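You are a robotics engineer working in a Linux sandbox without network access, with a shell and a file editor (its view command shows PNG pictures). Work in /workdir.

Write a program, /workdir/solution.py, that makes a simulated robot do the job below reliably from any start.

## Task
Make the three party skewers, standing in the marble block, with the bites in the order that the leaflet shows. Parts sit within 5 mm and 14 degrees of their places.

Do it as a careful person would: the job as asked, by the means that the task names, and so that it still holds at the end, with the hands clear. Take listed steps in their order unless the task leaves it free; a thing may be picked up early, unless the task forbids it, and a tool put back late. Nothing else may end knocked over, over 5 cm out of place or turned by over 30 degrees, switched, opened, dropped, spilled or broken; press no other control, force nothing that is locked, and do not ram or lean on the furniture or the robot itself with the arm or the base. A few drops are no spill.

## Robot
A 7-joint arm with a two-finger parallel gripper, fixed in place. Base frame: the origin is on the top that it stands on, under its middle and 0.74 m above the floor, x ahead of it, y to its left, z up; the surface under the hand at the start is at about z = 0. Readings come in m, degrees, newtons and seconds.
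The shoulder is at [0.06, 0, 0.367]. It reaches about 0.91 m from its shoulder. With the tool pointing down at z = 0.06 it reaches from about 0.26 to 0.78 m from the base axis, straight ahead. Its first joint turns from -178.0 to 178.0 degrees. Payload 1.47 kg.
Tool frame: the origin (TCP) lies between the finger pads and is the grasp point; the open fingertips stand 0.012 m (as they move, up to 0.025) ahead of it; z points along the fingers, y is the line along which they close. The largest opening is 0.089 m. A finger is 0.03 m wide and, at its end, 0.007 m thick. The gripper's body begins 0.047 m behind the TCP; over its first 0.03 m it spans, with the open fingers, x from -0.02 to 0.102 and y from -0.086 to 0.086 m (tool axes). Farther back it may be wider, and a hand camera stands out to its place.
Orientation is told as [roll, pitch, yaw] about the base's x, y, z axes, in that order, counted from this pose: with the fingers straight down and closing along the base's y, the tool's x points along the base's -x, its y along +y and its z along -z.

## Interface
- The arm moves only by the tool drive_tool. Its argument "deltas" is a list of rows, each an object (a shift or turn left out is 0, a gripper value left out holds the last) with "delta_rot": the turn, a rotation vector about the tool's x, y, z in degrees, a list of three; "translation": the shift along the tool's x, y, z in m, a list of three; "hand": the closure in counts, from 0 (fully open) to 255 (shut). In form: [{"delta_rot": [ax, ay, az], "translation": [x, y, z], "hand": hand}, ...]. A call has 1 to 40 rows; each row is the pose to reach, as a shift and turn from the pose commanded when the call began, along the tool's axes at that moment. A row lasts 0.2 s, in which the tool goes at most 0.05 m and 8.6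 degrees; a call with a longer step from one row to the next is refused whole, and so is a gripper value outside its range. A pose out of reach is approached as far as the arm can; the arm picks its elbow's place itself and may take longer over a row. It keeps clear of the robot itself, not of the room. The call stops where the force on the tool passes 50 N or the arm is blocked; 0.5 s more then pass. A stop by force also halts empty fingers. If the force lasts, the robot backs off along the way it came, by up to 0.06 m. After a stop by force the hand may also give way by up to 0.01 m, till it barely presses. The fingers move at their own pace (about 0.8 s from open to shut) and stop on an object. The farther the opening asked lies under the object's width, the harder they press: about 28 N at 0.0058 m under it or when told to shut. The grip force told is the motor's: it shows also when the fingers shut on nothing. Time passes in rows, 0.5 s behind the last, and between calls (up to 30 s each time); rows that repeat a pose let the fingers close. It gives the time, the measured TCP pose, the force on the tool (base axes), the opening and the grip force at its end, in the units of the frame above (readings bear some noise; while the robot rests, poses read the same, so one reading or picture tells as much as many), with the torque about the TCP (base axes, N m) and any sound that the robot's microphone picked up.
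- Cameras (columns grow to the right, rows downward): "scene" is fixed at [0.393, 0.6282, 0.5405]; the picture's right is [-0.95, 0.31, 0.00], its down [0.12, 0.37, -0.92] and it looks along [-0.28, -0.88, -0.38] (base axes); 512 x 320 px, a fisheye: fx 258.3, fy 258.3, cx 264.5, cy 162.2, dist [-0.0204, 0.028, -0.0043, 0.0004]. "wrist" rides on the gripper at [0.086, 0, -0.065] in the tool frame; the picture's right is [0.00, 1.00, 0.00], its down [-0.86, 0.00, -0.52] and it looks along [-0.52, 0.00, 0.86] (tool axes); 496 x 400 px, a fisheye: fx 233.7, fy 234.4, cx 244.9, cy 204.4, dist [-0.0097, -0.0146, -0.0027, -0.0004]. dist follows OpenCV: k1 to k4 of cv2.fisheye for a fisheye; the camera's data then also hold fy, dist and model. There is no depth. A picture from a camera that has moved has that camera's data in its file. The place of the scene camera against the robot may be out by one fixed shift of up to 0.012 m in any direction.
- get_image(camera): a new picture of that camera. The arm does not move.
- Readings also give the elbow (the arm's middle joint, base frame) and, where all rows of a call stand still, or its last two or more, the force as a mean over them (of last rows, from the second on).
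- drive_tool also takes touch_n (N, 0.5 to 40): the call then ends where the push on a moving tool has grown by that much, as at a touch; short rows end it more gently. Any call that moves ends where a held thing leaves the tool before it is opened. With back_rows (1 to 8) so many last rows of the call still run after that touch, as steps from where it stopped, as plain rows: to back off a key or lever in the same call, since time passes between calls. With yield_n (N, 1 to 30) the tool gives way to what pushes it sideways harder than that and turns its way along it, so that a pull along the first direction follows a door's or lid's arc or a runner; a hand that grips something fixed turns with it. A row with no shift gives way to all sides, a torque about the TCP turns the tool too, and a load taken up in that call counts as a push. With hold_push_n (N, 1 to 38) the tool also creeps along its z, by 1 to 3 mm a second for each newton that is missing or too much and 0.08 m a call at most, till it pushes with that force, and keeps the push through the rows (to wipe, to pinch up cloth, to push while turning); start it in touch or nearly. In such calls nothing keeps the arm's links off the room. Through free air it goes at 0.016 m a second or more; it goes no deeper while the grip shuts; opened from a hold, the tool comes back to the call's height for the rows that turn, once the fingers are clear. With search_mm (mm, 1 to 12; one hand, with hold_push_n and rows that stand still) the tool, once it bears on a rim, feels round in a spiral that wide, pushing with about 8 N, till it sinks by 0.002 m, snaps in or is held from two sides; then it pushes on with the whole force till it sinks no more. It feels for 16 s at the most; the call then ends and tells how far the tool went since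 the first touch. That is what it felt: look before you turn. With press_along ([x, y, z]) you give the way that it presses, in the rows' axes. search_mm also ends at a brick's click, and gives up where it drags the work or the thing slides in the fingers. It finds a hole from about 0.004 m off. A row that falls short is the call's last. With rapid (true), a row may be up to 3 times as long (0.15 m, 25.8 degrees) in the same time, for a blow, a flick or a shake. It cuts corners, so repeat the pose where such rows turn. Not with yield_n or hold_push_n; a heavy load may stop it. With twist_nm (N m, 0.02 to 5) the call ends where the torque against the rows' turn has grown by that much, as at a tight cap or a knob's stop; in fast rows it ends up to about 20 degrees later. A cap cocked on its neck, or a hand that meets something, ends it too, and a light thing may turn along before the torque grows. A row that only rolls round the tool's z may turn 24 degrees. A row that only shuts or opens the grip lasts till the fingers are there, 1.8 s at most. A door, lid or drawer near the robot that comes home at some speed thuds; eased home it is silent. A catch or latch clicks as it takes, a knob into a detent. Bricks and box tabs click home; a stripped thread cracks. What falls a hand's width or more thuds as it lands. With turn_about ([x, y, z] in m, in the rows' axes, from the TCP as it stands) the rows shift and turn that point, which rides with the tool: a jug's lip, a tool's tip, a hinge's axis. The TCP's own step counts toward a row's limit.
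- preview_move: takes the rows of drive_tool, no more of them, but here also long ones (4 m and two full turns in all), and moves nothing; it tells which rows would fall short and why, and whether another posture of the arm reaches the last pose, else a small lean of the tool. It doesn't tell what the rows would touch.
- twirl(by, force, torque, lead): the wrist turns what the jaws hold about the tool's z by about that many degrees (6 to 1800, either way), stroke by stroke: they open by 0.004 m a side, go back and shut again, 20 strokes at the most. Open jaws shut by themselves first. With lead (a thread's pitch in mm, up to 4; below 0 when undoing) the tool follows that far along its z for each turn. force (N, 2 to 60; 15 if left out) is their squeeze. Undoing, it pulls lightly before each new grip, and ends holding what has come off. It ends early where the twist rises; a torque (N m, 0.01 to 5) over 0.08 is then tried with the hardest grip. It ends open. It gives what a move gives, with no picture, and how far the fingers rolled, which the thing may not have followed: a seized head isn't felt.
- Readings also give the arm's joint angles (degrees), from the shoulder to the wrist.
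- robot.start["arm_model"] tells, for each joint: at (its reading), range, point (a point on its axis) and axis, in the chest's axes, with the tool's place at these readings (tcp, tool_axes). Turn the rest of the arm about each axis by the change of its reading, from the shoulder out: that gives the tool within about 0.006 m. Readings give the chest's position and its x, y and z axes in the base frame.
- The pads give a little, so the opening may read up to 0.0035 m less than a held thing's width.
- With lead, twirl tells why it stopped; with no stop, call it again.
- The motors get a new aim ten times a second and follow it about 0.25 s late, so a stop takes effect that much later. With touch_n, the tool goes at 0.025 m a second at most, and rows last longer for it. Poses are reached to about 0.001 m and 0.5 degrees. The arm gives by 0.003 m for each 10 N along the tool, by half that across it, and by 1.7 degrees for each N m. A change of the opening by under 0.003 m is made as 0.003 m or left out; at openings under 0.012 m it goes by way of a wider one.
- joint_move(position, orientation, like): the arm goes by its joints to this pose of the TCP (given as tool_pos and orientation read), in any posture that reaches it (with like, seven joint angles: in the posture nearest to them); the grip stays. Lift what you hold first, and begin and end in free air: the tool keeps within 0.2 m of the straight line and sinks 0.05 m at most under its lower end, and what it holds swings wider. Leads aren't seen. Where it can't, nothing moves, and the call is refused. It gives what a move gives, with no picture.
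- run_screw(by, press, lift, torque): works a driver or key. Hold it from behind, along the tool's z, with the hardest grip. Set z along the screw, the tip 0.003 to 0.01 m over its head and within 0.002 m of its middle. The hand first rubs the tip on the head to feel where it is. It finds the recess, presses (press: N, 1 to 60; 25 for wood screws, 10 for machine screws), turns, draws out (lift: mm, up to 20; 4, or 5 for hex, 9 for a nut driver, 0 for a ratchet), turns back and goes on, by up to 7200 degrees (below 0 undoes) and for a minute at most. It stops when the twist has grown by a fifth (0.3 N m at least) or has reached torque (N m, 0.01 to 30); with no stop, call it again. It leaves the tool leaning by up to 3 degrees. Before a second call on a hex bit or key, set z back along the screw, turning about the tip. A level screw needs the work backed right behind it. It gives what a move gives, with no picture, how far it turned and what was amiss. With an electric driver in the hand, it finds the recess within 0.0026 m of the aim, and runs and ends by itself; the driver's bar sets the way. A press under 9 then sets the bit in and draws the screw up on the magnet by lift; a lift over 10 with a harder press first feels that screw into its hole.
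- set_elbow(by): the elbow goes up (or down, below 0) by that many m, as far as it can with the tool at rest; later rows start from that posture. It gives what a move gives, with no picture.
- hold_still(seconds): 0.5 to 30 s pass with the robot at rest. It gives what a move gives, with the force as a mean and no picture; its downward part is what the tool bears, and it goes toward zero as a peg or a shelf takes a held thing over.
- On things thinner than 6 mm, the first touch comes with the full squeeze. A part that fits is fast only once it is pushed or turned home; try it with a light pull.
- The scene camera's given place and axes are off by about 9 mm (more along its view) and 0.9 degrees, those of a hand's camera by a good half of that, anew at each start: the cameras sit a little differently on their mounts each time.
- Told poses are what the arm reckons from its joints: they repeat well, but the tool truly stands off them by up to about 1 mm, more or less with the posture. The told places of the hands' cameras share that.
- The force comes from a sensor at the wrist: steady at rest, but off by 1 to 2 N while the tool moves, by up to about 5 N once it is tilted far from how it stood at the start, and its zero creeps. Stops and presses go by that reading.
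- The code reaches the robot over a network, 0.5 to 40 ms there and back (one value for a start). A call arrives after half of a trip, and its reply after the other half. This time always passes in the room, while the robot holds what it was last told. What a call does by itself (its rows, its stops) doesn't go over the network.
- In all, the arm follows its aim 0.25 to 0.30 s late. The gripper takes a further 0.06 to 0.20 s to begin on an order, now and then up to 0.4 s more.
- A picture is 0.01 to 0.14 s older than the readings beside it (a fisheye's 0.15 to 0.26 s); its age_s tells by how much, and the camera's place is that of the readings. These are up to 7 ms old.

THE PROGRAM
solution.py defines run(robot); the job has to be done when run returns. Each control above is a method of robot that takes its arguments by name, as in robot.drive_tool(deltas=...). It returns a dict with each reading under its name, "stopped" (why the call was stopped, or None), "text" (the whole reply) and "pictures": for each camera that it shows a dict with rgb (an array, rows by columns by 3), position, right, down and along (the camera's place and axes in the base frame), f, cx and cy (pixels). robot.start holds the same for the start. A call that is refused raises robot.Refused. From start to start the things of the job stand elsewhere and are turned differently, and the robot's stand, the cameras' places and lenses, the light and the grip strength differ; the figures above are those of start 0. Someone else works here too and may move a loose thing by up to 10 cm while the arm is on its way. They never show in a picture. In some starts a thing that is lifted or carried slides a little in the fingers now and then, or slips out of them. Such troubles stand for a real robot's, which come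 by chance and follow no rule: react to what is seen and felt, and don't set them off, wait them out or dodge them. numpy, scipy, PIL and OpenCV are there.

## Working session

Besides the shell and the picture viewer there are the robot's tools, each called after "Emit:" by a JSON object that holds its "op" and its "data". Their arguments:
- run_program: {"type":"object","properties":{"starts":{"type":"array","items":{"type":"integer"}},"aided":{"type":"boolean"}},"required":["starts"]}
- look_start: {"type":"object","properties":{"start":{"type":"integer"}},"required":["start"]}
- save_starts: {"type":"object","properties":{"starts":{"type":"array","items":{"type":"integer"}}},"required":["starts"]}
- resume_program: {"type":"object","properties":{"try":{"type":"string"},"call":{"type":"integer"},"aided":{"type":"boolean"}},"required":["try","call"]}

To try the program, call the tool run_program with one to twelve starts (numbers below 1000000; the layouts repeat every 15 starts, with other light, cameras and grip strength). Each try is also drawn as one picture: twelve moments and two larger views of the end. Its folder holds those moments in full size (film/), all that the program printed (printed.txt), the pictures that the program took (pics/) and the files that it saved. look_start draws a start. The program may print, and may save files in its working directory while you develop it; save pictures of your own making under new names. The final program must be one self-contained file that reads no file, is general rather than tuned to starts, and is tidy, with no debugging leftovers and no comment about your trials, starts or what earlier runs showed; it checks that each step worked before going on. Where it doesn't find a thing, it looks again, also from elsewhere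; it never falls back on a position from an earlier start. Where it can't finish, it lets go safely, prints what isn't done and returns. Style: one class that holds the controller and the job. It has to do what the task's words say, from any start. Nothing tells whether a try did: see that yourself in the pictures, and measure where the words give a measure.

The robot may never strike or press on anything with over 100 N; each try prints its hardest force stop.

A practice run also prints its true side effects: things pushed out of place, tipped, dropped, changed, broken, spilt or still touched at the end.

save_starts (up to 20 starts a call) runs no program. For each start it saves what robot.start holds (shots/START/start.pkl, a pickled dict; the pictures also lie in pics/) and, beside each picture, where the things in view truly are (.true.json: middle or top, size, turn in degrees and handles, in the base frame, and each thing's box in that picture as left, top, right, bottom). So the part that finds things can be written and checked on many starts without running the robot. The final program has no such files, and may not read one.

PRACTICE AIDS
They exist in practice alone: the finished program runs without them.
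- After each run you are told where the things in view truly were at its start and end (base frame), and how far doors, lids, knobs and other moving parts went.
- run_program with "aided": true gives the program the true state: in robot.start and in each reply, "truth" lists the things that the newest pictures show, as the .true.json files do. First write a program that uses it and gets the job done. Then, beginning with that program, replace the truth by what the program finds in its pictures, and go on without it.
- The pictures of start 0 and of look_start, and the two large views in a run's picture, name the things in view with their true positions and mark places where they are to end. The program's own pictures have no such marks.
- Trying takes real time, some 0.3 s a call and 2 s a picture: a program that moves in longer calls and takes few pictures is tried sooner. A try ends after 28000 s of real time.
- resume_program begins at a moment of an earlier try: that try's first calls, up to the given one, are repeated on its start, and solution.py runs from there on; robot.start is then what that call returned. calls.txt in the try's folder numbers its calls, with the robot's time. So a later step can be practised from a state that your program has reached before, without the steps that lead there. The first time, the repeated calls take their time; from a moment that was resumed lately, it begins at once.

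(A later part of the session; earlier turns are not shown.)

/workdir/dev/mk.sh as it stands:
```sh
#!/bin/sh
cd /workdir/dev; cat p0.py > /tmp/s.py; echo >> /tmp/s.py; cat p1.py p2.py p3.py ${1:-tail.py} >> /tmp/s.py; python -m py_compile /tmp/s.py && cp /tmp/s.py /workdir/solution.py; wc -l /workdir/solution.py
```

```bash
cd /workdir/dev && cat p2.py
```

```text
class Setback(Exception):
    """A step did not work out; the job looks again and takes it up anew."""


class SkewerMaker:
    def __init__(self, robot):
        self.robot = robot
        model, chest = robot.start["arm_model"], np.array(robot.start["chest position"])
        self.joint_axes = np.array(model["axis"]) / length(model["axis"])[:, None]
        self.joint_points = np.array(model["point"]) + chest
        self.joint_zero, self.joint_range = np.array(model["at"]), np.array(model["range"])
        self.zero_tcp = np.array(model["tcp"]) + chest
        self.zero_axes = Rotation.from_matrix(np.array(model["tool_axes"]).T).as_matrix()
        self.shoulder = self.joint_points[0]
        self.read(robot.start)
        self.aim, self.aim_axes = self.tcp, self.axes
        self.random, self.attempt = np.random.default_rng(0), 0
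        self.mount, self.white, self.recipe = np.zeros(6), None, None
        self.block = self.leaflet = self.holder = self.held = self.last_contact = None
        self.trays, self.loose, self.keep_out = [], [], []
        self.skewers = [[], [], []]

    # The room

    def hole(self, slot):
        return self.block.centre + self.block.frame[:, 0] * HOLE_PITCH * (slot - 1)

    def stack_top(self, slot):
        return HOLE_FLOOR + GUARD_TOP + sum(SIZES[kind][1] for kind in self.skewers[slot][1:])

    def seat(self, kind, slot):
        """Where the middle of the next thing for a slot is to end."""
        return self.hole(slot) + UP * ((HOLE_FLOOR if kind == "pick" else self.stack_top(slot)) + SIZES[kind][1] / 2)

    def floors(self):
        """Boxes whose tops things can lie on, the highest first."""
        parts = [(self.block, BLOCK_HALF, BLOCK_TOP), (self.holder, HOLDER_HALF, HOLDER_TOP)]
        parts += [(tray, TRAY_HALF, TRAY_FLOOR) for tray in self.trays]
        return [box(part.centre * FLAT, half * FLAT + UP * top, part.frame) for part, half, top in parts if part]

    def fixtures(self):
        """Boxes round the robot's stand, the leaflet, the walls and the shelf."""
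        found = [box([0, 0.0345, 0.085], [0.138, 0.173, 0.017]), box([0, 0.02, 0.035], [0.12, 0.14, 0.04]),
                 box([-0.105, 0.167, 0.5], [0.035, 0.035, 0.5]), box(self.shoulder * [1, 1, 0.7], [0.058, 0.058, 0.18])]
        if self.leaflet:
            foot, flat = self.leaflet.centre, self.leaflet.frame
            slope = flat @ turn(AHEAD, LEAFLET_SLOPE)
            found += [box(foot + slope @ [0, 0.15, -0.02], [0.22, 0.165, 0.03], slope),
                      box(foot + flat @ [0, 0.15, 0.1], [0.22, 0.06, 0.1], flat),
                      box(foot + flat @ [0, 1.19, 0], [3, 1, 2], flat),
                      box(foot + flat @ [1.66, 0, 0], [1, 3, 2], flat),
                      box(foot + flat @ [0, 0.85, 1.2], [3, 1, 0.5], flat)]
        return found

    def skewer_boxes(self, skip=None):
        return [box(self.hole(slot), [half, half, top], self.block.frame)
                for slot in range(3) if self.skewers[slot] and slot is not skip
                for half, top in ((0.004, PICK_TIP), (0.015, self.stack_top(slot)))]

    def obstacles(self, skip=None):
        """Boxes round all that stands in the room but `skip`, a thing or a slot."""
        found = self.fixtures() + self.keep_out + self.skewer_boxes(skip)
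        found += [floor for floor in self.floors() if floor[1][2] > TRAY_FLOOR]
        for thing in self.loose:
            if thing is not skip:
                width, height = SIZES[thing.kind]
                found.append(box(thing.centre, np.maximum([width / 2, width / 2, height / 2], 0.004), thing.frame))
        return found

    # Kinematics and planning

    def forward(self, joints):
        axes, shift = np.tile(np.eye(3), (len(joints), 1, 1)), np.zeros((len(joints), 3))
        points, pivots = [], []
        for j in range(7):
            points.append(axes @ self.joint_points[j] + shift)
            pivots.append(axes @ self.joint_axes[j])
            axes = axes @ turn(self.joint_axes[j], joints[:, j] - self.joint_zero[j])
            shift = points[-1] - axes @ self.joint_points[j]
        return axes @ self.zero_tcp + shift, axes @ self.zero_axes, np.stack(points, 1), np.stack(pivots, 1)

    def inverse(self, tcp, axes, joints=None):
        """Joint angles for many poses at once, elbow up, and whether each pose is reached."""
        steps = 10
        if joints is None:
            bearing = heading_of(tcp - 0.25 * axes[:, :, 2] - self.shoulder)
            joints, steps = np.tile([0.0, 20, 0, 120, 0, 50, 0], (len(tcp), 1)), 24
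            joints[:, 0] = bearing
            joints[:, 6] = wrap(bearing - heading_of(axes[:, :, 1]) - 90)
        for left in range(steps, 0, -1):
            now, now_axes, points, pivots = self.forward(joints)
            error = np.c_[tcp - now, 0.1 * np.cross(now_axes, axes, axis=1).sum(2)]
            effect = np.concatenate([np.cross(pivots, now[:, None] - points), 0.2 * pivots], 2)
            solve = effect @ np.linalg.inv(effect.swapaxes(1, 2) @ effect + 2e-5 * np.eye(6))
            change = -0.3 * (left > 10) * np.radians(joints) * (np.arange(7) == 2)
            change += np.einsum("nij,nj->ni", solve, error - np.einsum("nij,ni->nj", effect, change))
            change /= np.maximum(1, np.abs(change).max(1) / 0.3)[:, None]
            joints = np.clip(joints + np.degrees(change), *self.joint_range.T)
        return joints, length(error) < 3e-4

    def clearance(self, joints, spheres, obstacles, fingers_low=False):
        """Least distance of the hand and forearm from the table and the obstacles, for many postures."""
        tcp, axes, points, _ = self.forward(joints)
        forearm = [points[:, 3] + (points[:, 4] - points[:, 3]) * part for part in (0, 0.35, 0.7, 1)]
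        centres = np.concatenate([tcp[:, None] + spheres[:, :3] @ axes.swapaxes(1, 2), np.stack(forearm, 1)], 1)
        radii = np.r_[spheres[:, 3], 0.05, 0.055, 0.055, 0.05]
        over_table = np.where(fingers_low & (radii < 0.012), 1.0, centres[..., 2] - TRAY_RIM)
        return (np.minimum(over_table, distance_from(obstacles, centres)) - radii).min(1)

    def rate(self, tcp, axes, rise, spheres, skip=None):
        """Cost (infinite if unfit) and upper posture of straight strokes that end at the given poses."""
        upper, reached = self.inverse(tcp + rise, axes)
        cost, joints, obstacles = np.where(reached, 0.0, np.inf), upper.copy(), self.obstacles(skip)
        for part in (1, 0.8, 0.6, 0.4, 0.2, 0) if np.any(rise) else (0,):
            alive = np.isfinite(cost)
            if not alive.any():
                break
            joints[alive], reached = self.inverse((tcp + rise * part)[alive], axes[alive], joints[alive])
            posture = joints[alive]
            margin = np.minimum(posture - self.joint_range[:, 0], self.joint_range[:, 1] - posture).min(1)
            gap = self.clearance(posture, spheres, obstacles, fingers_low=np.any(rise))
            strain = (np.maximum(25 - margin, 0) / 10) ** 2 + (np.maximum(0.025 - gap, 0) / 0.01) ** 2
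            strain += (posture[:, 4] / 80) ** 2 + (posture[:, 2] / 20) ** 2 + (np.maximum(55 - posture[:, 3], 0) / 20) ** 2
            possible = reached & (margin > 6) & (posture[:, 3] > 25) & (gap > (0.003 if np.any(rise) else 0.015))
            cost[alive] = np.maximum(cost[alive], np.where(possible, strain, np.inf))
        return cost + max(self.attempt - 1, 0) * self.random.uniform(0, 2, len(cost)), upper

    def grip_point(self, thing, axes):
        """Where the thing's middle is to sit in the hand, in tool axes: as deep as the table lets the fingers go."""
        rise = axes[2]
        if thing.kind == "pick" and thing.frame[2, 2] > 0.7:
            return np.array([0, 0, 0.014]) - axes.T @ thing.frame[:, 2] * 0.042
        across = -0.007 * np.clip(rise[0] / 0.5, -1, 1)
        room = thing.centre[2] - thing.floor - 0.0018 - (FINGER_HALF_WIDTH - abs(across)) * abs(rise[0])
        return np.array([across, 0, FINGERTIP + room / rise[2]])

    def plan_place(self, kind, slot, grip, tilt):
        """Best attitude and posture for bringing a held thing down at a slot, and how low it can be led."""
        swings = np.arange(0, 360, 90 if kind == "cheddar" else 15)
        axes = self.block.frame @ attitude(swings, tilt)
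        low, height = self.seat(kind, slot)[2], SIZES[kind][1]
        if kind != "pick" and abs(grip[0] + (grip[2] - PALM) * np.tan(np.radians(tilt))) < 0.03:
            low = max(low, PICK_TIP - (grip[2] - PALM - 0.006) / np.cos(np.radians(tilt)))
        top = (BLOCK_TOP if kind == "pick" else PICK_TIP) + 0.024 + height / 2
        for low in np.linspace(low, low if kind == "pick" else max(low, PICK_TIP - height), 3):
            cost, joints = self.rate(self.hole(slot) + UP * low - axes @ grip, axes, UP * (top - low),
                                     hand_spheres(SIZES[kind][0] + 0.012), slot)
            if cost.min() < 12:
                break
        cost += np.abs(wrap(swings - 90, 180)) / 20
        best = cost.argmin()
        return Record(cost=cost[best], axes=axes[best], joints=joints[best], low=low)

    def plan_grasp(self, thing, slot):
        """The best way to take a thing from which it can go straight to its slot, or None."""
        kind, plans = thing.kind, []
        opening = 0.024 if kind == "pick" else SIZES[kind][0] + 0.014
        headings = np.arange(0, 360, 90 if kind == "cheddar" else 15)
        frames = [thing.frame] + ([] if kind == "pick" else [thing.frame @ turn(AHEAD, 180)])
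        for tilt, penalty in (PICK_TILTS if kind == "pick" else BITE_TILTS).items():
            axes = np.concatenate([frame @ attitude(headings, tilt) for frame in frames])
            axes = axes[(axes[:, 2, 2] < -0.52) & (np.abs(axes[:, 2, 1]) < 0.14)]
            if len(axes) == 0 or any(plan.cost < penalty + 2 for plan in plans):
                continue
            grips = np.array([self.grip_point(thing, one) for one in axes])
            rise = -0.06 * axes[:, :, 2]
            cost, joints = self.rate(thing.centre - np.einsum("nij,nj->ni", axes, grips), axes, rise, hand_spheres(opening), thing)
            if np.isfinite(cost).any():
                place = self.plan_place(kind, slot, grips[cost.argmin()], tilt)
                cost += place.cost + penalty + np.abs(joints - place.joints).max(1) / 150
                plans += [Record(cost=cost[k], axes=axes[k], grip=grips[k], joints=joints[k], tilt=tilt,
                                 opening=opening, rise=rise[k]) for k in np.flatnonzero(np.isfinite(cost))]
        return min(plans, key=lambda plan: plan.cost, default=None)

    def load_spheres(self):
        """Spheres round the hand and what it holds, in tool axes."""
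        spheres, held = hand_spheres(self.opening), self.held
        if held is None:
            return spheres
        if held.kind == "pick":
            return np.vstack([spheres, [(*(held.grip + held.in_hand[:, 2] * h), 0.009) for h in np.arange(-0.061, 0, 0.015)]])
        return np.vstack([spheres, [*held.grip, SIZES[held.kind][0] / 2]])

    def route(self, goal):
        """Postures that lead to `goal` through free air, or None."""
        spheres, obstacles = self.load_spheres(), self.obstacles()
        ends = np.array([self.joints, goal])
        tcp, axes, _, _ = self.forward(ends)
        end_gaps = self.clearance(ends, spheres, obstacles)
        stops = [ends[0], ends[1]]
        for end in (0, 1):
            comfort = self.shoulder * FLAT + compass(heading_of(tcp[end] - self.shoulder)) * 0.38 + UP * tcp[end, 2]
            places = np.array([(1 - pull) * tcp[end] + pull * comfort + UP * min(lift, 0.35 - tcp[end, 2])
                               for lift, pull in ((0.05, 0), (0.1, 0), (0.16, 0), (0.03, 0.3), (0.1, 0.3), (0.16, 0.5), (0.25, 1))])
            joints, reached = self.inverse(places, np.tile(axes[end], (len(places), 1, 1)), np.tile(ends[end], (len(places), 1)))
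            stops += list(joints[reached])
        middle = ends.mean(0) * [1, 0, 0, 0, 0, 0, 1]
        stops += [middle + [0, lean, 0, bend, 0, 180 + lean - bend, 0] for lean, bend in ((5, 140), (-10, 130), (-5, 115))]
        stops = np.array(stops)
        effort = np.abs(stops[:, None] - stops).max(2) + 20
        checked = set()
        while True:
            way = self.cheapest(effort)
            legs = [leg for leg in zip(way, way[1:]) if leg not in checked] if way else []
            if not legs:
                return way and list(stops[way[1:]])
            for a, b in legs:
                path = np.linspace(stops[a], stops[b], int(np.abs(stops[b] - stops[a]).max() / 1.5) + 2)
                places = self.forward(path)[0]
                wanted = np.min([gap - 0.002 + 0.1 * length(places - end) for gap, end in zip(end_gaps, tcp)], 0)
                gaps = self.clearance(path, spheres, obstacles)
                lack = (np.minimum(wanted, 0.025) - gaps).max()
                unfit = lack > 0.012 or gaps.min() < min(0.006, end_gaps.min() - 0.002)
                effort[a, b] += np.inf if unfit else 2e4 * max(lack, 0)
                checked.add((a, b))

    @staticmethod
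    def cheapest(effort):
        """The cheapest chain of stops from stop 0 to stop 1."""
        _, before = dijkstra(effort, indices=0, return_predecessors=True)
        way = [1]
        while before[way[0]] >= 0:
            way.insert(0, before[way[0]])
        return way if way[0] == 0 else None

    # Motion

    def read(self, reply):
        self.stopped = reply.get("stopped")
        self.tcp = np.array(reply["tool_pos"])
        self.axes = Rotation.from_euler("xyz", reply["orientation"], degrees=True).as_matrix() @ TOOL_DOWN
        self.joints = np.array(reply["joint angles"])
        self.opening = reply["grip_width"]

    def feel_grip(self):
        """Raise a setback if the fingers have closed to where the held thing should keep them from."""
        if self.held and self.opening < max(SQUEEZES[self.held.kind] + 0.0007, 0.002):
            kind, self.held, self.last_contact = self.held.kind, None, self.tcp + self.axes @ self.held.grip
            raise Setback(f"the {kind} is not in the fingers")

    def false_alarm(self):
        """Whether the last move was stopped for a lost load that is still there."""
        if not self.stopped or "left the tool" not in self.stopped:
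            return False
        self.aim, self.aim_axes = self.tcp, self.axes
        self.read(self.robot.hold_still(seconds=1.0))
        self.feel_grip()
        return True

    def drive(self, tcp, axes=None, step=0.02, **stops):
        """Move along a straight line and tell whether the end was reached."""
        axes = self.aim_axes if axes is None else axes
        for _ in range(4):
            shift = self.aim_axes.T @ (tcp - self.aim)
            spin = Rotation.from_matrix(self.aim_axes.T @ axes).as_rotvec(degrees=True)
            count = int(np.clip(np.ceil(max(length(shift) / step, length(spin) / 6)), 1, 39))
            rows = [{"translation": (shift * k / count).tolist(), "delta_rot": (spin * k / count).tolist()}
                    for k in range(1, count + 1)]
            self.read(self.robot.drive_tool(deltas=rows + rows[-1:], **stops))
            if not self.false_alarm():
                break
        arrived = not self.stopped and length(self.tcp - tcp) < 0.004
        part = 1 if arrived else np.clip((self.tcp - self.aim) @ (tcp - self.aim) / (shift @ shift + 1e-12), 0, 1)
        self.aim = self.aim + part * (tcp - self.aim)
        self.aim_axes = self.aim_axes @ Rotation.from_rotvec(part * spin, degrees=True).as_matrix()
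        if length(self.aim - self.tcp) > 0.004:
            self.aim, self.aim_axes = self.tcp, self.axes
        self.feel_grip()
        return arrived

    def set_opening(self, width):
        counts = int(np.clip(round(255 * (1 - width / FULL_OPENING)), 0, 255))
        self.read(self.robot.drive_tool(deltas=[{"hand": counts}]))

    def swing(self, joints):
        """One leg by the joints; a leg that the robot refuses is done in shorter parts."""
        (tcp,), (axes,), _, _ = self.forward(joints[None])
        orientation = Rotation.from_matrix(axes @ TOOL_DOWN).as_euler("xyz", degrees=True)
        try:
            for _ in range(4):
                self.read(self.robot.joint_move(position=tcp.tolist(), orientation=orientation.tolist(), like=joints.tolist()))
                if not self.false_alarm():
                    break
        except self.robot.Refused:
            if np.abs(joints - self.joints).max() > 30:
                self.swing((self.joints + joints) / 2)
                self.swing(joints)
            elif not self.drive(tcp, axes):
                raise Setback("the arm does not get there")
            return
        if self.stopped or length(self.tcp - tcp) > 0.01:
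            self.aim, self.aim_axes = self.tcp, self.axes
            raise Setback(self.stopped or "the arm fell short")
        self.aim, self.aim_axes = tcp, axes
        self.feel_grip()

    def travel(self, goal):
        """Go to a posture round all that is known to stand in the way."""
        stops = self.route(goal)
        if not stops:
            raise Setback("there is no free way")
        for joints in stops:
            self.swing(joints)
```

```bash
cd /workdir/dev && cat p3.py tail.py tail_dev.py x_drop.py
```

```text
    # Looking

    def view_of(self, picture):
        spheres = hand_spheres(self.opening)
        spheres = spheres[spheres[:, 0] < 0.04]
        return make_view(picture, self.mount, np.c_[self.tcp + spheres[:, :3] @ self.axes.T, spheres[:, 3]])

    def look(self):
        self.read(self.robot.hold_still(seconds=0.5))
        self.feel_grip()
        return self.view_of(self.robot.get_image(camera="wrist")["pictures"]["wrist"])

    def look_at(self, point, distance, headings, tilts, lowest=0.0):
        """A picture of a point from the handiest of the given sides, or None if the arm reaches none."""
        axes = np.concatenate([attitude(np.array(headings, float), tilt) for tilt in tilts])
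        tcp = point - axes @ (CAMERA_IN_TOOL + distance * CAMERA_SIGHT)
        tcp[:, 2] = np.maximum(tcp[:, 2], lowest)
        cost, joints = self.rate(tcp, axes, np.zeros(3), self.load_spheres())
        cost += np.abs(joints - self.joints).max(1) / 100 + np.repeat(np.arange(len(tilts)), len(headings))
        for best in cost.argsort()[:4]:
            if np.isfinite(cost[best]) and self.route(joints[best]):
                self.travel(joints[best])
                return self.look()
        return None

    def block_heading(self):
        return heading_of(self.block.frame[:, 0])

    def set_block(self, block):
        """Note the block's place, its first hole on the left as the leaflet shows it."""
        about_face = self.leaflet and block.frame[:, 0] @ self.leaflet.frame[:, 0] < 0
        self.block = Record(kind="block", centre=block.centre * FLAT, frame=block.frame @ turn(UP, 180 if about_face else 0))

    def find_kit(self):
        """Find the block and both trays, turning round on the spot if need be; the leaflet stands behind them."""
        view, spot = self.look(), self.aim * FLAT + UP * SURVEY_HEIGHT
        self.drive(spot)
        for swing in (0, 120, 240, 60, 180, 300):
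            if swing:
                view = self.look_at(spot * FLAT, 0.4, heading_of(-self.axes[:, 1]) + swing + np.array([0, -20, 20]), (10,), SURVEY_HEIGHT) or view
            block = find_block(view, view.eye + 0.3 * view.axes[:, 2], 0.4)
            if block.support < 0.3:
                continue
            self.set_block(block)
            sides = self.block_heading() + swing + np.array([90, -90, 75, -75, 105, -105])
            view = self.look_at(self.block.centre, 0.4, sides, (20, 10), SURVEY_HEIGHT - 0.01) or view
            block = find_block(view, block.centre, 0.3)
            self.trays = find_trays(view, block) if block.support > 0.45 else []
            if len(self.trays) == 2:
                middle, row = (self.trays[0].centre + self.trays[1].centre) / 2, self.trays[1].centre - self.trays[0].centre
                frame = turn(UP, heading_of(row * np.sign(np.cross(row, middle)[2])))
                self.leaflet = Record(kind="leaflet", centre=middle + frame @ [0, 0.175, 0.003], frame=frame)
                self.white = np.mean([tray.colour for tray in self.trays], 0)
                self.keep_out = [box(tray.centre, TRAY_HALF + UP * PICK_TIP, tray.frame) for tray in self.trays]
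                self.set_block(block)
                return view
        raise Setback("the block and the trays are not in sight")

    def calibrate(self, overview):
        """Learn how the camera sits on the hand by viewing the block from several sides."""
        views, sightings = [], []
        for side, tilt, distance in ((None, 0, 0), (270, 0, 0.2), (270, 35, 0.17), (180, 15, 0.2), (90, 0, 0.2), (90, -25, 0.2), (0, 15, 0.2)):
            view = overview if side is None else self.look_at(
                self.block.centre + UP * BLOCK_TOP, distance, self.block_heading() + side + np.array([0, -20, 20, -35, 35]), (tilt, tilt + 12))
            block = view and find_block(view, self.block.centre, 0.12)
            if block and block.support > 0.45:
                self.set_block(block)
                views.append(view)
                sightings.append(Record(kind="block", centre=block.centre, frame=self.block.frame))
        if len(views) < 4:
            raise Setback("the block is not seen from enough sides")
        rough, _, _ = solve_mount(views, sightings)
        views = [mounted(view, rough) for view in views]
        sightings = [fit([view], fit([view], Record(kind="block", centre=block.centre * FLAT, frame=block.frame), on_table(0.015, 2)),
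                         on_table(0.002, 1, 0.003)) for view, block in zip(views, sightings)]
        fine, block, misses = solve_mount(views, sightings)
        if np.sum(misses < 0.8) < max(4, len(views) - 1):
            raise Setback("the views of the block disagree")
        self.mount = self.mount + rough + fine
        self.set_block(block)
        return mounted(overview, rough + fine)

    def read_leaflet(self, overview):
        views, costs = [overview], 0
        for side, distance in ((-90, 0.22), (-70, 0.19), (-110, 0.19), (-90, 0.28)):
            panel = self.leaflet.centre + self.leaflet.frame @ turn(AHEAD, LEAFLET_SLOPE) @ [0.05, 0.075, 0]
            view = self.look_at(panel, distance, heading_of(self.leaflet.frame[:, 0]) + side + np.array([0, -15, 15, -30, 30]), (-20, -10))
            if view is None:
                continue
            views.append(view)
            leaflet = max((fit(views, Record(**{**vars(self.leaflet), "centre": self.leaflet.centre + self.leaflet.frame[:, 0] * shift}),
                               on_table(0.03, 7)) for shift in (-0.03, 0, 0.03)), key=lambda sheet: sheet.support)
            leaflet = fit(views, leaflet, on_table(0.01, 2, 0.004))
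            seen = read_recipe(view, leaflet) if leaflet.support > 0.55 else None
            if seen is not None:
                self.leaflet, costs = leaflet, costs + seen
                recipe, lead = best_recipe(costs)
                if recipe and lead > 0.025:
                    return recipe
        raise Setback("the leaflet cannot be read")

    def resting(self, view, spot, kind):
        """An upright bite where the line of sight through a spot first meets something to stand on."""
        for floor in self.floors() + [box([0, 0, 0], [9, 9, 0])]:
            top = floor[1][2]
            centre = view.eye + (spot - view.eye) * (top + SIZES[kind][1] / 2 - view.eye[2]) / (spot - view.eye)[2]
            if distance_from([floor], centre * FLAT) <= 0:
                return Record(kind=kind, centre=centre, frame=np.eye(3), floor=top)

    def find_bites(self, view, reach):
        """The bites that a picture shows, apart from those on the skewers and on the leaflet."""
        screens, found = self.fixtures() + self.skewer_boxes(), []
        screens += [box(pick.centre, [0.007, 0.007, PICK_LENGTH / 2], pick.frame) for pick in self.loose if pick.kind == "pick"]
        for spot in find_spots(view, reach):
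            if distance_from(screens, np.linspace(spot, view.eye, 80)).min() < 0.003:
                continue
            misfits, guesses = colour_misfit(view, spot, self.white), []
            for kind in (kind for kind in misfits if misfits[kind] < min(5, min(misfits.values()) + 2.5)):
                bite = fit([view], self.resting(view, spot, kind), on_table(0.008, 45 if kind == "cheddar" else 0))
                bite.likeness = bite.support - 0.05 * colour_misfit(view, bite.centre + UP * 0.005, self.white)[kind]
                guesses.append(bite)
            best = max(guesses, key=lambda bite: bite.likeness, default=None)
            if best and best.likeness > 0.42:
                found.append(best)
        return found

    def note_bites(self, view, reach=0.25):
        for bite in self.find_bites(view, reach):
            if all(length((bite.centre - known.centre) * FLAT) > 0.018 for known in self.loose):
                self.loose.append(bite)

    def note_picks(self, view):
        for socket in (-1, 0, 1):
            centre = self.holder.centre + self.holder.frame[:, 0] * HOLDER_PITCH * socket + UP * (TRAY_FLOOR + PICK_LENGTH / 2)
            pick = fit([view], Record(kind="pick", centre=centre, frame=np.eye(3), floor=TRAY_FLOOR), on_table(0.006))
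            if pick.support > 0.31 and all(length(pick.centre - known.centre) > 0.018 for known in self.loose):
                self.loose.append(pick)

    def look_at_holder(self):
        across = heading_of(self.holder.frame[:, 1]) + np.array([0, 180, -25, 25, 155, 205])
        return self.look_at(self.holder.centre + UP * 0.04, 0.24, across, (5, -10, 15), PICK_TIP + 0.04)

    def take_stock(self):
        """Find the holder and all that lies on the trays."""
        views = [self.look_at(tray.centre, 0.32, ALL_SIDES, (20, 30, 10), PICK_TIP + 0.05) for tray in self.trays]
        if None in views:
            raise Setback("a tray cannot be viewed")
        self.trays = [fit([view], fit([view], tray, on_table(0.03, 4)), on_table(0.005, 1)) for view, tray in zip(views, self.trays)]
        holder = find_holder(views, self.trays)
        if holder.support < 0.4:
            raise Setback("the picks' holder is not in sight")
        self.holder, self.loose = holder, []
        view = self.look_at_holder()
        if view:
            self.holder = fit(views + [view], holder, on_table(0.005, 2))
            self.note_picks(view)
        for view in views:
            self.note_bites(view)
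        for kind in SIZES:
            self.search(kind)
        self.keep_out = []

    def survey(self):
        overview = self.calibrate(self.find_kit())
        self.recipe = self.read_leaflet(overview)
        self.take_stock()

    def lacking(self, kind):
        """How many things of a kind are neither on a skewer nor known to lie somewhere."""
        known = sum(self.skewers, []) + [thing.kind for thing in self.loose]
        return (3 if kind == "pick" else 2) - known.count(kind)

    def search(self, kind):
        """Look over the table for what is lacking of a kind, outward from where it was last."""
        last = self.block.centre if self.last_contact is None else self.last_contact * FLAT
        places = [self.leaflet.centre * FLAT + self.leaflet.frame @ [right, back, 0]
                  for right in (-0.52, -0.27, 0, 0.27, 0.5) for back in (-0.42, -0.18, 0.03)]
        places = [place for place in places if distance_from(self.fixtures(), place + UP * 0.05) > 0.02]
        for place in [last] + sorted(places, key=lambda place: length(place - last)):
            if self.lacking(kind) <= 0:
                return
            if kind == "pick":
                view = self.look_at_holder()
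                if view:
                    self.note_picks(view)
            else:
                view = self.look_at(place, 0.32, ALL_SIDES, (20, 30, 10, 0, 45), PICK_TIP + 0.05)
                if view:
                    self.note_bites(view)

    def find_block_again(self):
        """Find the block from above after it has been moved, and measure it from two sides."""
        self.keep_out = [box(self.block.centre, BLOCK_HALF + [0.1, 0.1, PICK_TIP], self.block.frame)]
        self.drive(self.aim * FLAT + UP * max(self.aim[2], 0.31 if self.held and self.held.kind == "pick" else 0.23))
        view = self.look_at(self.block.centre, 0.36, ALL_SIDES, (20, 10), self.aim[2])
        block = view and find_block(view, self.block.centre, 0.2)
        if not block or block.support < 0.33:
            raise Setback("the block is not in sight")
        self.set_block(block)
        self.keep_out = []
        views = [self.look_at(self.block.centre + UP * BLOCK_TOP, 0.25, self.block_heading() + side + np.array([0, -20, 20]), (0, 10, 20))
                 for side in (90, -90)]
        self.set_block(fit([view] + [view for view in views if view], self.block, on_table(0.006, 2)))

    def block_stays(self, view):
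        """Whether a picture shows the block where it is thought to be."""
        block = fit([view], self.block, on_table(0.008, 3), pull=0.06)
        return block.support > 0.28 and length(block.centre - self.block.centre) < 0.0045

    def sees_in_place(self, kind, slot):
        """Look at a skewer from the side, and tell whether the next thing for it is on its seat."""
        for sides in ([90, -90, 60, -60, 120, -120], [60, -60, 45, -45], [120, -120, 135, -135]):
            view = self.look_at(self.hole(slot) + UP * 0.07, 0.22, self.block_heading() + np.array(sides), (-15, -5, 5))
            if view and not self.block_stays(view):
                self.find_block_again()
            elif view:
                thing = Record(kind=kind, centre=self.seat(kind, slot), frame=self.block.frame)
                thing = fit([view], thing, on_table(0.003, 20 if kind == "cheddar" else 0, 0.003))
                if thing.support > (0.31 if kind == "pick" else 0.42):
                    return True
        return False

    # Handling

    def forget(self, thing):
        self.loose = [other for other in self.loose if other is not thing]

    def confirm(self, thing, views, reach):
        """Measure a thing anew; if the newest picture does not show it, it has to be searched for."""
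        found = fit(views, thing, on_table(reach, 10 if thing.kind == "cheddar" else 0))
        if fit(views[-1:], found, on_table(0.0015)).support < (0.27 if thing.kind == "pick" else 0.33):
            self.forget(thing)
            self.last_contact = thing.centre
            raise Setback(f"the {thing.kind} is not where it was")
        thing.centre, thing.frame = found.centre, found.frame

    def take(self, kind, slot):
        self.search(kind)
        thing = min((thing for thing in self.loose if thing.kind == kind), default=None,
                    key=lambda thing: length(thing.centre - self.block.centre) + 0.1 * max(self.attempt - 2, 0) * self.random.random())
        if thing is None:
            raise Setback(f"no {kind} is in sight")
        view = self.look_at_holder() if kind == "pick" else self.look_at(thing.centre, 0.2, ALL_SIDES, (25, 15, 35, 0, 50))
        views = [view] if view else []
        if view:
            self.confirm(thing, views, 0.006)
            self.note_bites(view, 0.12)
        plan = self.plan_grasp(thing, slot)
        if plan is None:
            raise Setback(f"the {kind} cannot be reached")
        self.set_opening(plan.opening)
        self.travel(plan.joints)
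        views.append(self.look())
        self.confirm(thing, views, 0.004)
        goal = thing.centre - plan.axes @ plan.grip
        if not self.drive(goal, step=0.006, touch_n=4):
            if length(self.tcp - goal) > 0.003:
                self.drive(goal + plan.rise)
                raise Setback(f"the fingers touched something on the way to the {kind}")
            self.drive(self.aim + UP * 0.001)
        try:
            self.confirm(thing, views + [self.look()], 0.002)
            self.set_opening(SQUEEZES[kind])
            self.forget(thing)
            thing.grip, thing.tilt = self.axes.T @ (thing.centre - self.tcp) * [1, 0, 1], plan.tilt
            thing.in_hand, self.held = attitude(0, plan.tilt).T, thing
            self.feel_grip()
        except Setback:
            self.set_opening(plan.opening)
            self.drive(goal + plan.rise)
            raise
        self.drive(self.aim + (UP * 0.04 if kind == "pick" else plan.rise), step=0.012)

    def check_load(self, view):
        """Measure how far the held thing has slid up or down in the fingers."""
        held, sideways = self.held, np.r_[0.001 * self.axes[:, 1], 0, 0, 0]
        held.centre, held.frame = self.tcp + self.axes @ held.grip, self.axes @ held.in_hand
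        for slide in (0.009, 0.025):
            found = fit([view], held, [np.r_[UP * slide, 0, 0, 0], sideways], pull=0.03)
            if found.support > (0.22 if held.kind == "pick" else 0.3):
                return found.centre[2] - held.centre[2]
        return 0.0

    def place(self, slot):
        """Stand the held pick in its hole or thread the held bite, feeling for the way in, and let go."""
        held, kind = self.held, self.held.kind
        plan = self.plan_place(kind, slot, held.grip, held.tilt)
        if not np.isfinite(plan.cost):
            raise Setback(f"the {kind} cannot be brought to its place")
        self.travel(plan.joints)
        view = self.look()
        if not self.block_stays(view):
            self.find_block_again()
            raise Setback("the block has been moved")
        held.grip = held.grip + plan.axes.T @ UP * self.check_load(view)
        entry = (BLOCK_TOP if kind == "pick" else PICK_TIP) + SIZES[kind][1] / 2
        over = self.hole(slot) - plan.axes @ held.grip
        ways = np.array([np.cross(plan.axes[:, 1], UP), plan.axes[:, 1]]) * (0.0014 if kind == "pick" else 0.0026)
        for probe in PROBES:
            spot = over + probe @ ways
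            self.drive(spot + UP * (entry + 0.008))
            self.drive(spot + UP * (plan.low - (0.005 if kind == "pick" else 0)), step=0.005, touch_n=3)
            depth = entry - (self.tcp - over)[2]
            if depth > 0.013:
                break
            self.drive(spot + UP * (entry + 0.008))
        else:
            raise Setback(f"the {kind} does not go in")
        view = self.look()
        if not self.block_stays(view) or (kind != "pick" and self.check_load(view) > max(depth - 0.013, 0.008)):
            raise Setback(f"the {kind} is not seen to be in")
        self.held, self.last_contact = None, self.hole(slot)
        self.set_opening(0.024 if kind == "pick" else SIZES[kind][0] + 0.012)
        self.rise()

    def rise(self):
        """Go straight up till the fingers and their load are over the picks' tips, if they are near the block."""
        spheres = self.load_spheres()
        lack = PICK_TIP + 0.012 - (self.tcp[2] + spheres[:, :3] @ self.axes[2] - spheres[:, 3]).min()
        if self.held and self.held.kind == "pick":
            lack -= PICK_TIP - BLOCK_TOP - 0.012
        if lack > 0 and self.block and length((self.tcp - self.block.centre) * FLAT) < 0.13:
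            self.drive(self.aim + UP * lack)

    # The job

    def do_step(self, kind, slot):
        """Bring one thing to its place, taking the step up again after each setback."""
        for self.attempt in range(ATTEMPTS):
            try:
                if self.held is None:
                    self.take(kind, slot)
                self.place(slot)
            except Setback as setback:
                print(f"Setback: {setback}")
            try:
                self.rise()
                if self.held is None and self.last_contact is not None and length((self.last_contact - self.hole(slot)) * FLAT) < 0.03:
                    if self.sees_in_place(kind, slot):
                        self.skewers[slot].append(kind)
                        self.last_contact = None
                        return True
            except Setback as setback:
                print(f"Setback: {setback}")
        return False

    def work(self):
        for self.attempt in range(4):
            try:
                self.survey()
                break
            except Setback as setback:
                print(f"Setback: {setback}")
        else:
            print("Not done: the things for the job were not found.")
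            return
        orders = [("pick", *order) for order in self.recipe]
        for layer, slot in product(range(5), range(3)):
            if len(self.skewers[slot]) == layer:
                self.do_step(orders[slot][layer], slot)
        self.attempt = 0
        self.look_at(self.block.centre, 0.4, ALL_SIDES, (20, 10), 0.3)
        for slot, order in enumerate(orders):
            missing = order[len(self.skewers[slot]):]
            print(f"Skewer {slot + 1}: " + (f"not done, it lacks {', '.join(missing)}" if missing else ", ".join(order[1:])))


def run(robot):
    SkewerMaker(robot).work()


import pickle, time, builtins, sys, traceback
OUT=open('out.txt','w')
def note(*a): builtins.print(*a, file=OUT, flush=True)
def print(*a): builtins.print(*a); note('>>', *a)
np.set_printoptions(precision=4, suppress=True, linewidth=200)
NAMES={'cheddar cube':'cheddar','salami chunk':'salami','cucumber chunk':'cucumber','pierced tomato':'tomato','mozzarella pearl':'mozzarella','queen olive':'olive','party pick':'pick','marble block':'block'}
mm=lambda v: np.round(np.array(v)*1000,1)
_fit=fit
def fit(views, thing, leeway, pull=0.01):
    f=_fit(views, thing, leeway, pull); who=sys._getframe(1).f_code.co_name
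    if who in ('confirm','check_load','block_stays','sees_in_place','note_picks','find_block_again','take_stock'):
        T=[t for t in getattr(views[-1],'truth',None) or [] if NAMES.get(t['name'])==thing.kind]
        t=min(T,key=lambda t:length(t['centre']-f.centre),default=None)
        note('    fit',who,thing.kind,len(views),'sup %.2f'%f.support,'shift',mm(f.centre-thing.centre),*(['err',mm(f.centre-t['centre']+UP*0.016*(thing.kind=='block')),t['tilt']] if t else []))
    return f
_solve=solve_mount
def solve_mount(*a):
    r=_solve(*a); note('  mount',mm(r[0][:3]),np.degrees(r[0][3:]).round(2),r[2].round(2)); return r
class Spy:
    def __init__(self, robot): self._r=robot; self.truth=None; self.calls=0
    def __getattr__(self, name):
        f=getattr(self._r,name)
        if name in('start','Refused'): return f
        def call(**k):
            try: r=f(**k)
            except self._r.Refused as e:
                note('   !! REFUSED',name,e,k if name=='joint_move' else ''); raise
            self.calls+=1
            if name=='get_image': self.truth=r.get('truth'); self.pic=r['pictures']['wrist']
            elif 'tool_pos' in r:
                self.last={a:b for a,b in r.items() if a not in('pictures','truth')}
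                heard=[l for l in r['text'].split('\n') if 'heard' in l]
                if heard or r.get('stopped'): note('   !!',self.calls,r['clock'],(r.get('stopped') or '')[:60],heard,r['tool_pos'],r['ft_force'],r['grip_width'],r['gripper_force'])
            return r
        return call
class Logged(SkewerMaker):
    def look(self):
        v=SkewerMaker.look(self); v.truth=self.robot.truth; f=sys._getframe(1)
        if f.f_code.co_name=='look_at': f=f.f_back
        if f.f_code.co_name.startswith('<'): f=f.f_back
        pic=dict(self.robot.pic); pic['rgb']=cv2.imencode('.png',pic['rgb'])[1]
        cp=lambda r: r and Record(**vars(r))
        self.log.append(dict(tag=f.f_code.co_name,pic=pic,truth=v.truth,last=self.robot.last,mount=self.mount,white=self.white,block=cp(self.block),held=cp(self.held),leaflet=cp(self.leaflet),holder=cp(self.holder),trays=self.trays,loose=[cp(t) for t in self.loose],skewers=[list(s) for s in self.skewers],call=self.robot.calls))
        note('  look',len(self.log)-1,f.f_code.co_name,'call',self.robot.calls,'t',self.robot.last['clock'],'J',self.joints.round())
        return v
    def plan_grasp(self, thing, *a):
        p=SkewerMaker.plan_grasp(self, thing, *a); note('  plan',thing.kind,thing.centre,p and (p.tilt,round(float(p.cost),1))); return p
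    def note_bites(self, view, *a):
        n=len(self.loose); SkewerMaker.note_bites(self, view, *a)
        for b in self.loose[n:]:
            T=[t for t in view.truth or [] if NAMES.get(t['name'])==b.kind]; t=min(T,key=lambda t:length(t['centre']-b.centre),default=None)
            note('    new',b.kind,b.centre,'like %.2f'%b.likeness,'err',t and mm(b.centre-t['centre']))
    def do_step(self, kind, slot):
        note('STEP',kind,slot); return SkewerMaker.do_step(self, kind, slot)
def run(robot):
    m=Logged(Spy(robot)); m.log=[]
    try: m.work()
    except Exception: note(traceback.format_exc()); raise
    finally: pickle.dump(m.log, open('log.pkl','wb')); note('END',m.robot.last['clock'],'cpu',time.process_time())

class Dropper(Logged):
    def work(self):
        self.survey(); self.note_bites=lambda *a:None; self.search=lambda *a:None
        rng=np.random.default_rng(int(abs(self.tcp[0])*1e5)); known=[(t.kind,t.centre) for t in self.loose]
        for kind in ['pick']*3+['olive','tomato','mozzarella']*2+['cucumber','salami','cheddar']*2:
            try:
                self.take(kind,1); h=self.held; home=h.centre*FLAT; known=[k for k in known if length(k[1]-h.centre)>0.01]
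                for _ in range(20):
                    p=home+(self.block.centre-home)*rng.uniform(0.1,0.9)+rng.uniform(-.04,.04,3)*FLAT+UP*(rng.uniform(0.08,0.2)+0.1*(kind=='pick'))
                    axes=attitude(ALL_SIDES,h.tilt); cost,J=self.rate(np.tile(p,(12,1)),axes,np.zeros(3),self.load_spheres()); cost+=np.abs(J-self.joints).max(1)/100
                    if cost.min()<5: break
                self.travel(J[cost.argmin()]); d=self.block.centre-home; d=d/length(d)*rng.uniform(0,0.02)+UP*0.004
                c=int(255*(1-(SIZES[kind][0]+0.008)/FULL_OPENING)); self.held=None
                self.read(self.robot.drive_tool(deltas=[dict(translation=(self.aim_axes.T@d*k).tolist(),hand=c) for k in range(1,5)])); self.aim,self.aim_axes=self.tcp,self.axes; rel=self.tcp.copy()
                self.read(self.robot.hold_still(seconds=3))
                v=self.look_at(rel*FLAT,0.36,ALL_SIDES,(20,10),0.25); self.log[-1].update(tag='wide',kind=kind)
                T=[t for t in v.truth if NAMES.get(t['name'])==kind and all(length(k[1]-t['centre'])>0.008 for k in known if k[0]==kind)]
                note('DROP',kind,'from',rel,[(t['centre'],t['tilt'],t['yaw'],round(float(length((t['centre']-rel)*FLAT)),3)) for t in T])
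                for t in T:
                    c=np.array(t['centre']); known.append((kind,c)); self.keep_out.append(box(c,[.016,.016,.016]) if kind!='pick' else box(c,[.05,.05,.008] if t['tilt']>45 else [.01,.01,.07]))
                    h0=rng.uniform(0,360)
                    for hs,ts in((ALL_SIDES,(25,15,35)),(h0+np.array([0,-30,30]),(-10,0)),(h0+120+np.array([0,-30,30]),(-10,0))):
                        if self.look_at(c,0.2,hs,ts): self.log[-1].update(tag='close',kind=kind,at=c)
            except Setback as e:
                note('SETBACK',e); self.held=None; self.drive(self.aim*FLAT+UP*0.25); self.set_opening(0.05)
def run(robot):
    m=Dropper(Spy(robot)); m.log=[]
    try: m.work()
    except Exception: note(traceback.format_exc()); raise
    finally: pickle.dump(m.log, open('log.pkl','wb'))
```

```bash
cd /workdir; grep 'DROP\|SETBACK' runs/019_*/out.txt | cut -c1-260; tail -5 runs/019_start21/out.txt; tail -5 runs/019_start13/out.txt; cat dev/vv.py; cd dev; ./mk.sh
```

```text
runs/019_start1/out.txt:DROP pick from [ 0.3126 -0.0055  0.232 ] [([0.418, -0.051, 0.012], 85, 174.0, 0.115)]
runs/019_start1/out.txt:DROP pick from [ 0.3027 -0.1122  0.2625] [([0.321, -0.057, 0.102], 0, -118.0, 0.058)]
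runs/019_start1/out.txt:DROP pick from [0.3212 0.1431 0.3046] [([0.324, 0.145, 0.074], 0, -53.0, 0.003)]
runs/019_start1/out.txt:DROP olive from [ 0.2663 -0.1755  0.2091] [([0.16, -0.061, 0.01], 81, 120.0, 0.156)]
runs/019_start1/out.txt:SETBACK the tomato is not where it was
runs/019_start1/out.txt:DROP mozzarella from [ 0.3167 -0.128   0.1674] [([0.454, -0.338, 0.013], 51, -175.0, 0.251)]
runs/019_start1/out.txt:DROP olive from [ 0.2856 -0.3063  0.1658] [([0.38, -0.269, 0.01], 81, -147.0, 0.102)]
runs/019_start1/out.txt:DROP tomato from [ 0.2674 -0.3078  0.1498] [([0.199, -0.369, 0.016], 77, 118.0, 0.092), ([0.28, -0.378, 0.016], 0, -94.0, 0.071)]
runs/019_start1/out.txt:DROP mozzarella from [ 0.3242 -0.3089  0.1947] [([0.16, -0.391, 0.017], 129, 48.0, 0.184)]
runs/019_start1/out.txt:DROP cucumber from [ 0.258  -0.1838  0.1182] [([0.265, -0.116, 0.04], 0, -135.0, 0.068)]
runs/019_start1/out.txt:DROP salami from [ 0.2662 -0.0293  0.1493] [([0.213, 0.092, 0.018], 90, 13.0, 0.132)]
runs/019_start1/out.txt:SETBACK the cheddar cannot be reached
runs/019_start1/out.txt:SETBACK the cucumber is not where it was
runs/019_start1/out.txt:DROP salami from [0.3029 0.0686 0.1411] [([0.241, 0.082, 0.012], 180, -64.0, 0.063)]
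runs/019_start1/out.txt:SETBACK the cheddar cannot be reached
runs/019_start13/out.txt:SETBACK no pick is in sight
runs/019_start13/out.txt:SETBACK no pick is in sight
runs/019_start13/out.txt:SETBACK no pick is in sight
runs/019_start13/out.txt:SETBACK the olive is not where it was
runs/019_start13/out.txt:DROP tomato from [0.2694 0.3372 0.1508] [([0.297, 0.24, 0.012], 103, 80.0, 0.101)]
runs/019_start13/out.txt:DROP mozzarella from [0.2804 0.1799 0.1595] [([0.285, 0.12, 0.016], 77, -88.0, 0.06)]
runs/019_start13/out.txt:DROP olive from [0.215  0.2815 0.2043] [([0.239, 0.13, 0.014], 81, 98.0, 0.153), ([0.364, 0.078, 0.015], 0, -120.0, 0.252)]
runs/019_start13/out.txt:DROP tomato from [0.2773 0.1123 0.2056] [([0.178, -0.023, 0.017], 49, 33.0, 0.168)]
runs/019_start13/out.txt:DROP mozzarella from [0.2626 0.182  0.1352] [([0.275, 0.15, 0.015], 0, -27.0, 0.034)]
runs/019_start13/out.txt:DROP cucumber from [0.2774 0.4597 0.1734] [([0.312, 0.477, 0.008], 180, -121.0, 0.039)]
runs/019_start13/out.txt:DROP salami from [0.273  0.4191 0.1682] [([0.261, 0.492, 0.008], 0, -142.0, 0.074)]
runs/019_start13/out.txt:DROP cheddar from [0.2353 0.4359 0.2017] []
runs/019_start13/out.txt:DROP cucumber from [0.229  0.4999 0.1811] []
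runs/019_start13/out.txt:SETBACK the fingers touched something on the way to the salami
runs/019_start13/out.txt:SETBACK the cheddar is not where it was
runs/019_start7/out.txt:DROP pick from [ 0.3997 -0.013   0.2428] [([0.45, 0.086, 0.012], 85, -43.0, 0.111)]
runs/019_start7/out.txt:DROP pick from [0.341  0.1451 0.2727] [([0.363, 0.214, 0.042], 61, 22.0, 0.072)]
runs/019_start7/out.txt:DROP pick from [ 0.3947 -0.0136  0.2312] [([0.387, 0.013, 0.102], 0, -88.0, 0.028)]
runs/019_start7/out.txt:DROP olive from [ 0.387  -0.0008  0.1064] [([0.414, -0.026, 0.043], 0, -72.0, 0.037)]
runs/019_start7/out.txt:DROP tomato from [ 0.4584 -0.0665  0.1417] [([0.597, -0.078, 0.013], 131, -69.0, 0.139)]
runs/019_start7/out.txt:DROP mozzarella from [ 0.5314 -0.1526  0.1746] [([0.695, -0.183, 0.016], 77, 139.0, 0.166)]
runs/019_start7/out.txt:SETBACK the olive is not where it was
runs/019_start7/out.txt:DROP tomato from [ 0.3135 -0.0041  0.174 ] []
runs/019_start7/out.txt:DROP mozzarella from [ 0.6158 -0.1693  0.2035] []
runs/019_start7/out.txt:DROP cucumber from [ 0.4373 -0.0503  0.2029] []
runs/019_start7/out.txt:DROP salami from [0.2728 0.0037 0.1622] []
runs/019_start7/out.txt:DROP cheddar from [0.3893 0.0464 0.1103] []
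runs/019_start7/out.txt:DROP cucumber from [0.3171 0.0242 0.1915] []
runs/019_start7/out.txt:DROP salami from [0.327  0.0946 0.1409] []
runs/019_start7/out.txt:SETBACK no cheddar is in sight
    ~~~~~~~~~~~~~~~^^
  File "solution.py", line 882, in take_stock
    raise Setback("the picks' holder is not in sight")
<run_path>.Setback: the picks' holder is not in sight

    fit confirm cheddar 1 sup 0.79 shift [ 0.1 -0.   0. ]
  look 69 take call 280 t 372.1 J [ 69.  59.  11.  93.  11.   0. -31.]
    fit confirm cheddar 3 sup 0.47 shift [-0.1 -0.1  0. ]
    fit confirm cheddar 1 sup 0.04 shift [-0.8  0.6  0. ]
SETBACK the cheddar is not where it was
import sys; sys.path.insert(0,'/workdir/dev')
exec(open('/workdir/dev/p0.py').read()+open('/workdir/dev/p1.py').read())
from ds import *
from mont import mont
import time
np.set_printoptions(precision=2,suppress=True,linewidth=200)
def pose(l):
    r=l['last']; return np.array(r['tool_pos']),Rotation.from_euler('xyz',r['orientation'],degrees=True).as_matrix()@TOOL_DOWN
def V(l,mount=np.zeros(6)):
    p,R=pose(l); h=hand_spheres(l['last']['grip_width']); h=h[h[:,0]<0.04]; h[:,:3]=p+h[:,:3]@R.T
    pic=dict(l['pic']); pic['position']=np.array(pic['position']); return make_view(pic,mount,h)
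def draw(v,things,scale=1.0,crop=None,mask=False):
    im=np.uint8(v.rgb[:,:,::-1]).copy()
    if mask: im[v.free<.5]=im[v.free<.5]//2+np.uint8([100,0,100])
    o=np.zeros(2)
    if crop is not None:
        o=np.clip(np.int32(project(v,things[0].centre))-crop//2,0,[496-crop,400-crop]); im=im[o[1]:o[1]+crop,o[0]:o[0]+crop]
    im=cv2.resize(im,None,fx=scale,fy=scale,interpolation=cv2.INTER_CUBIC)
    for t,c in zip(things,[(0,255,0)]+[(255,0,255)]*30):
        for p in outline(v,t)[1]: cv2.circle(im,np.int32((p-o+.5)*scale).tolist(),1 if scale>2 else 0,c,-1)
    return im
def label(im,s): cv2.putText(im,s,(2,12),0,0.42,(0,255,255),1); return im
def show(ims,cols): cv2.imwrite('/workdir/v/m.png',mont(ims,cols))
import os
MOUNTS=pickle.load(open('/workdir/data/mounts.p','rb')) if os.path.exists('/workdir/data/mounts.p') else {}
RUNS=[r for r in RUNS if not r.startswith('013')]
def thing_of(t):
    k=NAMES.get(t['name'],'block'); c=np.array(t['centre'],float)
    if k=='block': c=c*FLAT
    elif c[2]<0.02: c[2]=0.004+SIZES[k][1]/2
    return Record(kind=k,centre=c,frame=turn(UP,t['yaw']))
def nearest(l,kind,p):
    c=[t for t in l['truth'] if NAMES.get(t['name'])==kind]
    return min(c,key=lambda t:length(np.array(t['centre'])-p),default=None)
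def pmap(f,items):
    import multiprocessing as mp
    cv2.setNumThreads(1)
    with mp.Pool(2) as p: return p.map(f,items,1)
SEEN=None
1100 /workdir/solution.py
```

Emit:
{"op": "run_program", "data": {"starts": [2,3]}}

```text
start 2: the program ran to its end; ended at 584 s after 445 calls; force stops 0; side effects: none; picture: runs/020_start2/film.png
truly, at the start (base frame, m): marble block middle [0.415, -0.055, 0.016], turned -35.0 degrees; party pick middle [0.308, 0.259, 0.074], turned -45.0 degrees; cucumber chunk middle [0.231, 0.096, 0.012], turned -45.0 degrees; mozzarella pearl middle [0.598, -0.26, 0.015], turned -41.0 degrees; pierced tomato middle [0.648, -0.304, 0.016], turned -41.0 degrees; queen olive middle [0.549, -0.216, 0.015], turned -41.0 degrees; party pick middle [0.351, 0.216, 0.074], turned -45.0 degrees; salami chunk middle [0.277, 0.049, 0.012], turned -45.0 degrees; cheddar cube middle [0.184, 0.143, 0.014], turned -45.0 degrees; cucumber chunk middle [0.337, 0.11, 0.012], turned -45.0 degrees; pierced tomato middle [0.609, -0.149, 0.016], turned -41.0 degrees; party pick middle [0.393, 0.174, 0.074], turned -45.0 degrees; cheddar cube middle [0.291, 0.156, 0.014], turned -45.0 degrees; salami chunk middle [0.244, 0.203, 0.012], turned -45.0 degrees; mozzarella pearl middle [0.707, -0.236, 0.015], turned -41.0 degrees; queen olive middle [0.658, -0.192, 0.015], turned -41.0 degrees
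truly, at the end (base frame, m): marble block middle [0.415, -0.055, 0.016], turned -35.0 degrees; party pick middle [0.473, -0.096, 0.078], turned -159.0 degrees; cucumber chunk middle [0.415, -0.055, 0.092], turned -35.0 degrees; mozzarella pearl middle [0.358, -0.015, 0.075], turned -122.0 degrees; pierced tomato middle [0.415, -0.055, 0.112], turned -58.0 degrees; queen olive middle [0.358, -0.016, 0.12], turned -31.0 degrees; party pick middle [0.415, -0.056, 0.078], turned -125.0 degrees; salami chunk middle [0.415, -0.055, 0.056], turned -95.0 degrees; cheddar cube middle [0.415, -0.056, 0.074], turned -35.0 degrees; cucumber chunk middle [0.358, -0.016, 0.056], turned -81.0 degrees; pierced tomato middle [0.358, -0.016, 0.098], turned -33.0 degrees; cheddar cube middle [0.473, -0.095, 0.058], turned 56.0 degrees; salami chunk middle [0.473, -0.095, 0.076], turned -110.0 degrees; mozzarella pearl middle [0.473, -0.095, 0.095], turned -106.0 degrees; queen olive middle [0.473, -0.096, 0.117], turned -59.0 degrees; pick tray middle [0.28, 0.146, 0.009], turned -45.0 degrees
Skewer 1: cucumber, mozzarella, tomato, olive
Skewer 2: salami, cheddar, cucumber, tomato
Skewer 3: cheddar, salami, mozzarella, olive

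start 3: the program ran to its end; ended at 570 s after 438 calls; force stops 0; side effects: none; picture: runs/020_start3/film.png
truly, at the start (base frame, m): marble block middle [0.439, 0.077, 0.016], turned -141.0 degrees; party pick middle [0.74, 0.205, 0.074], turned -145.0 degrees; cucumber chunk middle [0.594, 0.31, 0.012], turned -145.0 degrees; mozzarella pearl middle [0.249, -0.095, 0.015], turned -134.0 degrees; pierced tomato middle [0.203, -0.142, 0.016], turned -134.0 degrees; queen olive middle [0.295, -0.047, 0.015], turned -134.0 degrees; party pick middle [0.69, 0.171, 0.074], turned -145.0 degrees; salami chunk middle [0.539, 0.273, 0.012], turned -145.0 degrees; cheddar cube middle [0.648, 0.348, 0.014], turned -145.0 degrees; cucumber chunk middle [0.588, 0.203, 0.012], turned -145.0 degrees; pierced tomato middle [0.359, -0.11, 0.016], turned -134.0 degrees; party pick middle [0.641, 0.136, 0.074], turned -145.0 degrees; cheddar cube middle [0.642, 0.24, 0.014], turned -145.0 degrees; salami chunk middle [0.696, 0.278, 0.012], turned -145.0 degrees; mozzarella pearl middle [0.267, -0.205, 0.015], turned -134.0 degrees; queen olive middle [0.313, -0.157, 0.015], turned -134.0 degrees
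truly, at the end (base frame, m): marble block middle [0.439, 0.077, 0.016], turned -141.0 degrees; cucumber chunk middle [0.44, 0.077, 0.092], turned -137.0 degrees; mozzarella pearl middle [0.493, 0.121, 0.075], turned 173.0 degrees; pierced tomato middle [0.439, 0.076, 0.112], turned -157.0 degrees; queen olive middle [0.494, 0.12, 0.12], turned -160.0 degrees; party pick middle [0.44, 0.077, 0.078], turned 150.0 degrees; salami chunk middle [0.439, 0.077, 0.056], turned -46.0 degrees; cheddar cube middle [0.439, 0.077, 0.074], turned -51.0 degrees; cucumber chunk middle [0.494, 0.12, 0.056], turned -106.0 degrees; pierced tomato middle [0.494, 0.12, 0.098], turned -65.0 degrees; cheddar cube middle [0.385, 0.032, 0.058], turned -141.0 degrees; salami chunk middle [0.385, 0.032, 0.076], turned -122.0 degrees; mozzarella pearl middle [0.385, 0.032, 0.095], turned -95.0 degrees; queen olive middle [0.385, 0.032, 0.117], turned -78.0 degrees; party skewers leaflet middle [0.662, -0.137, 0.133], turned -138.0 degrees; pick tray middle [0.633, 0.253, 0.009], turned -145.0 degrees
Skewer 1: cucumber, mozzarella, tomato, olive
Skewer 2: salami, cheddar, cucumber, tomato
Skewer 3: cheddar, salami, mozzarella, olive
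```

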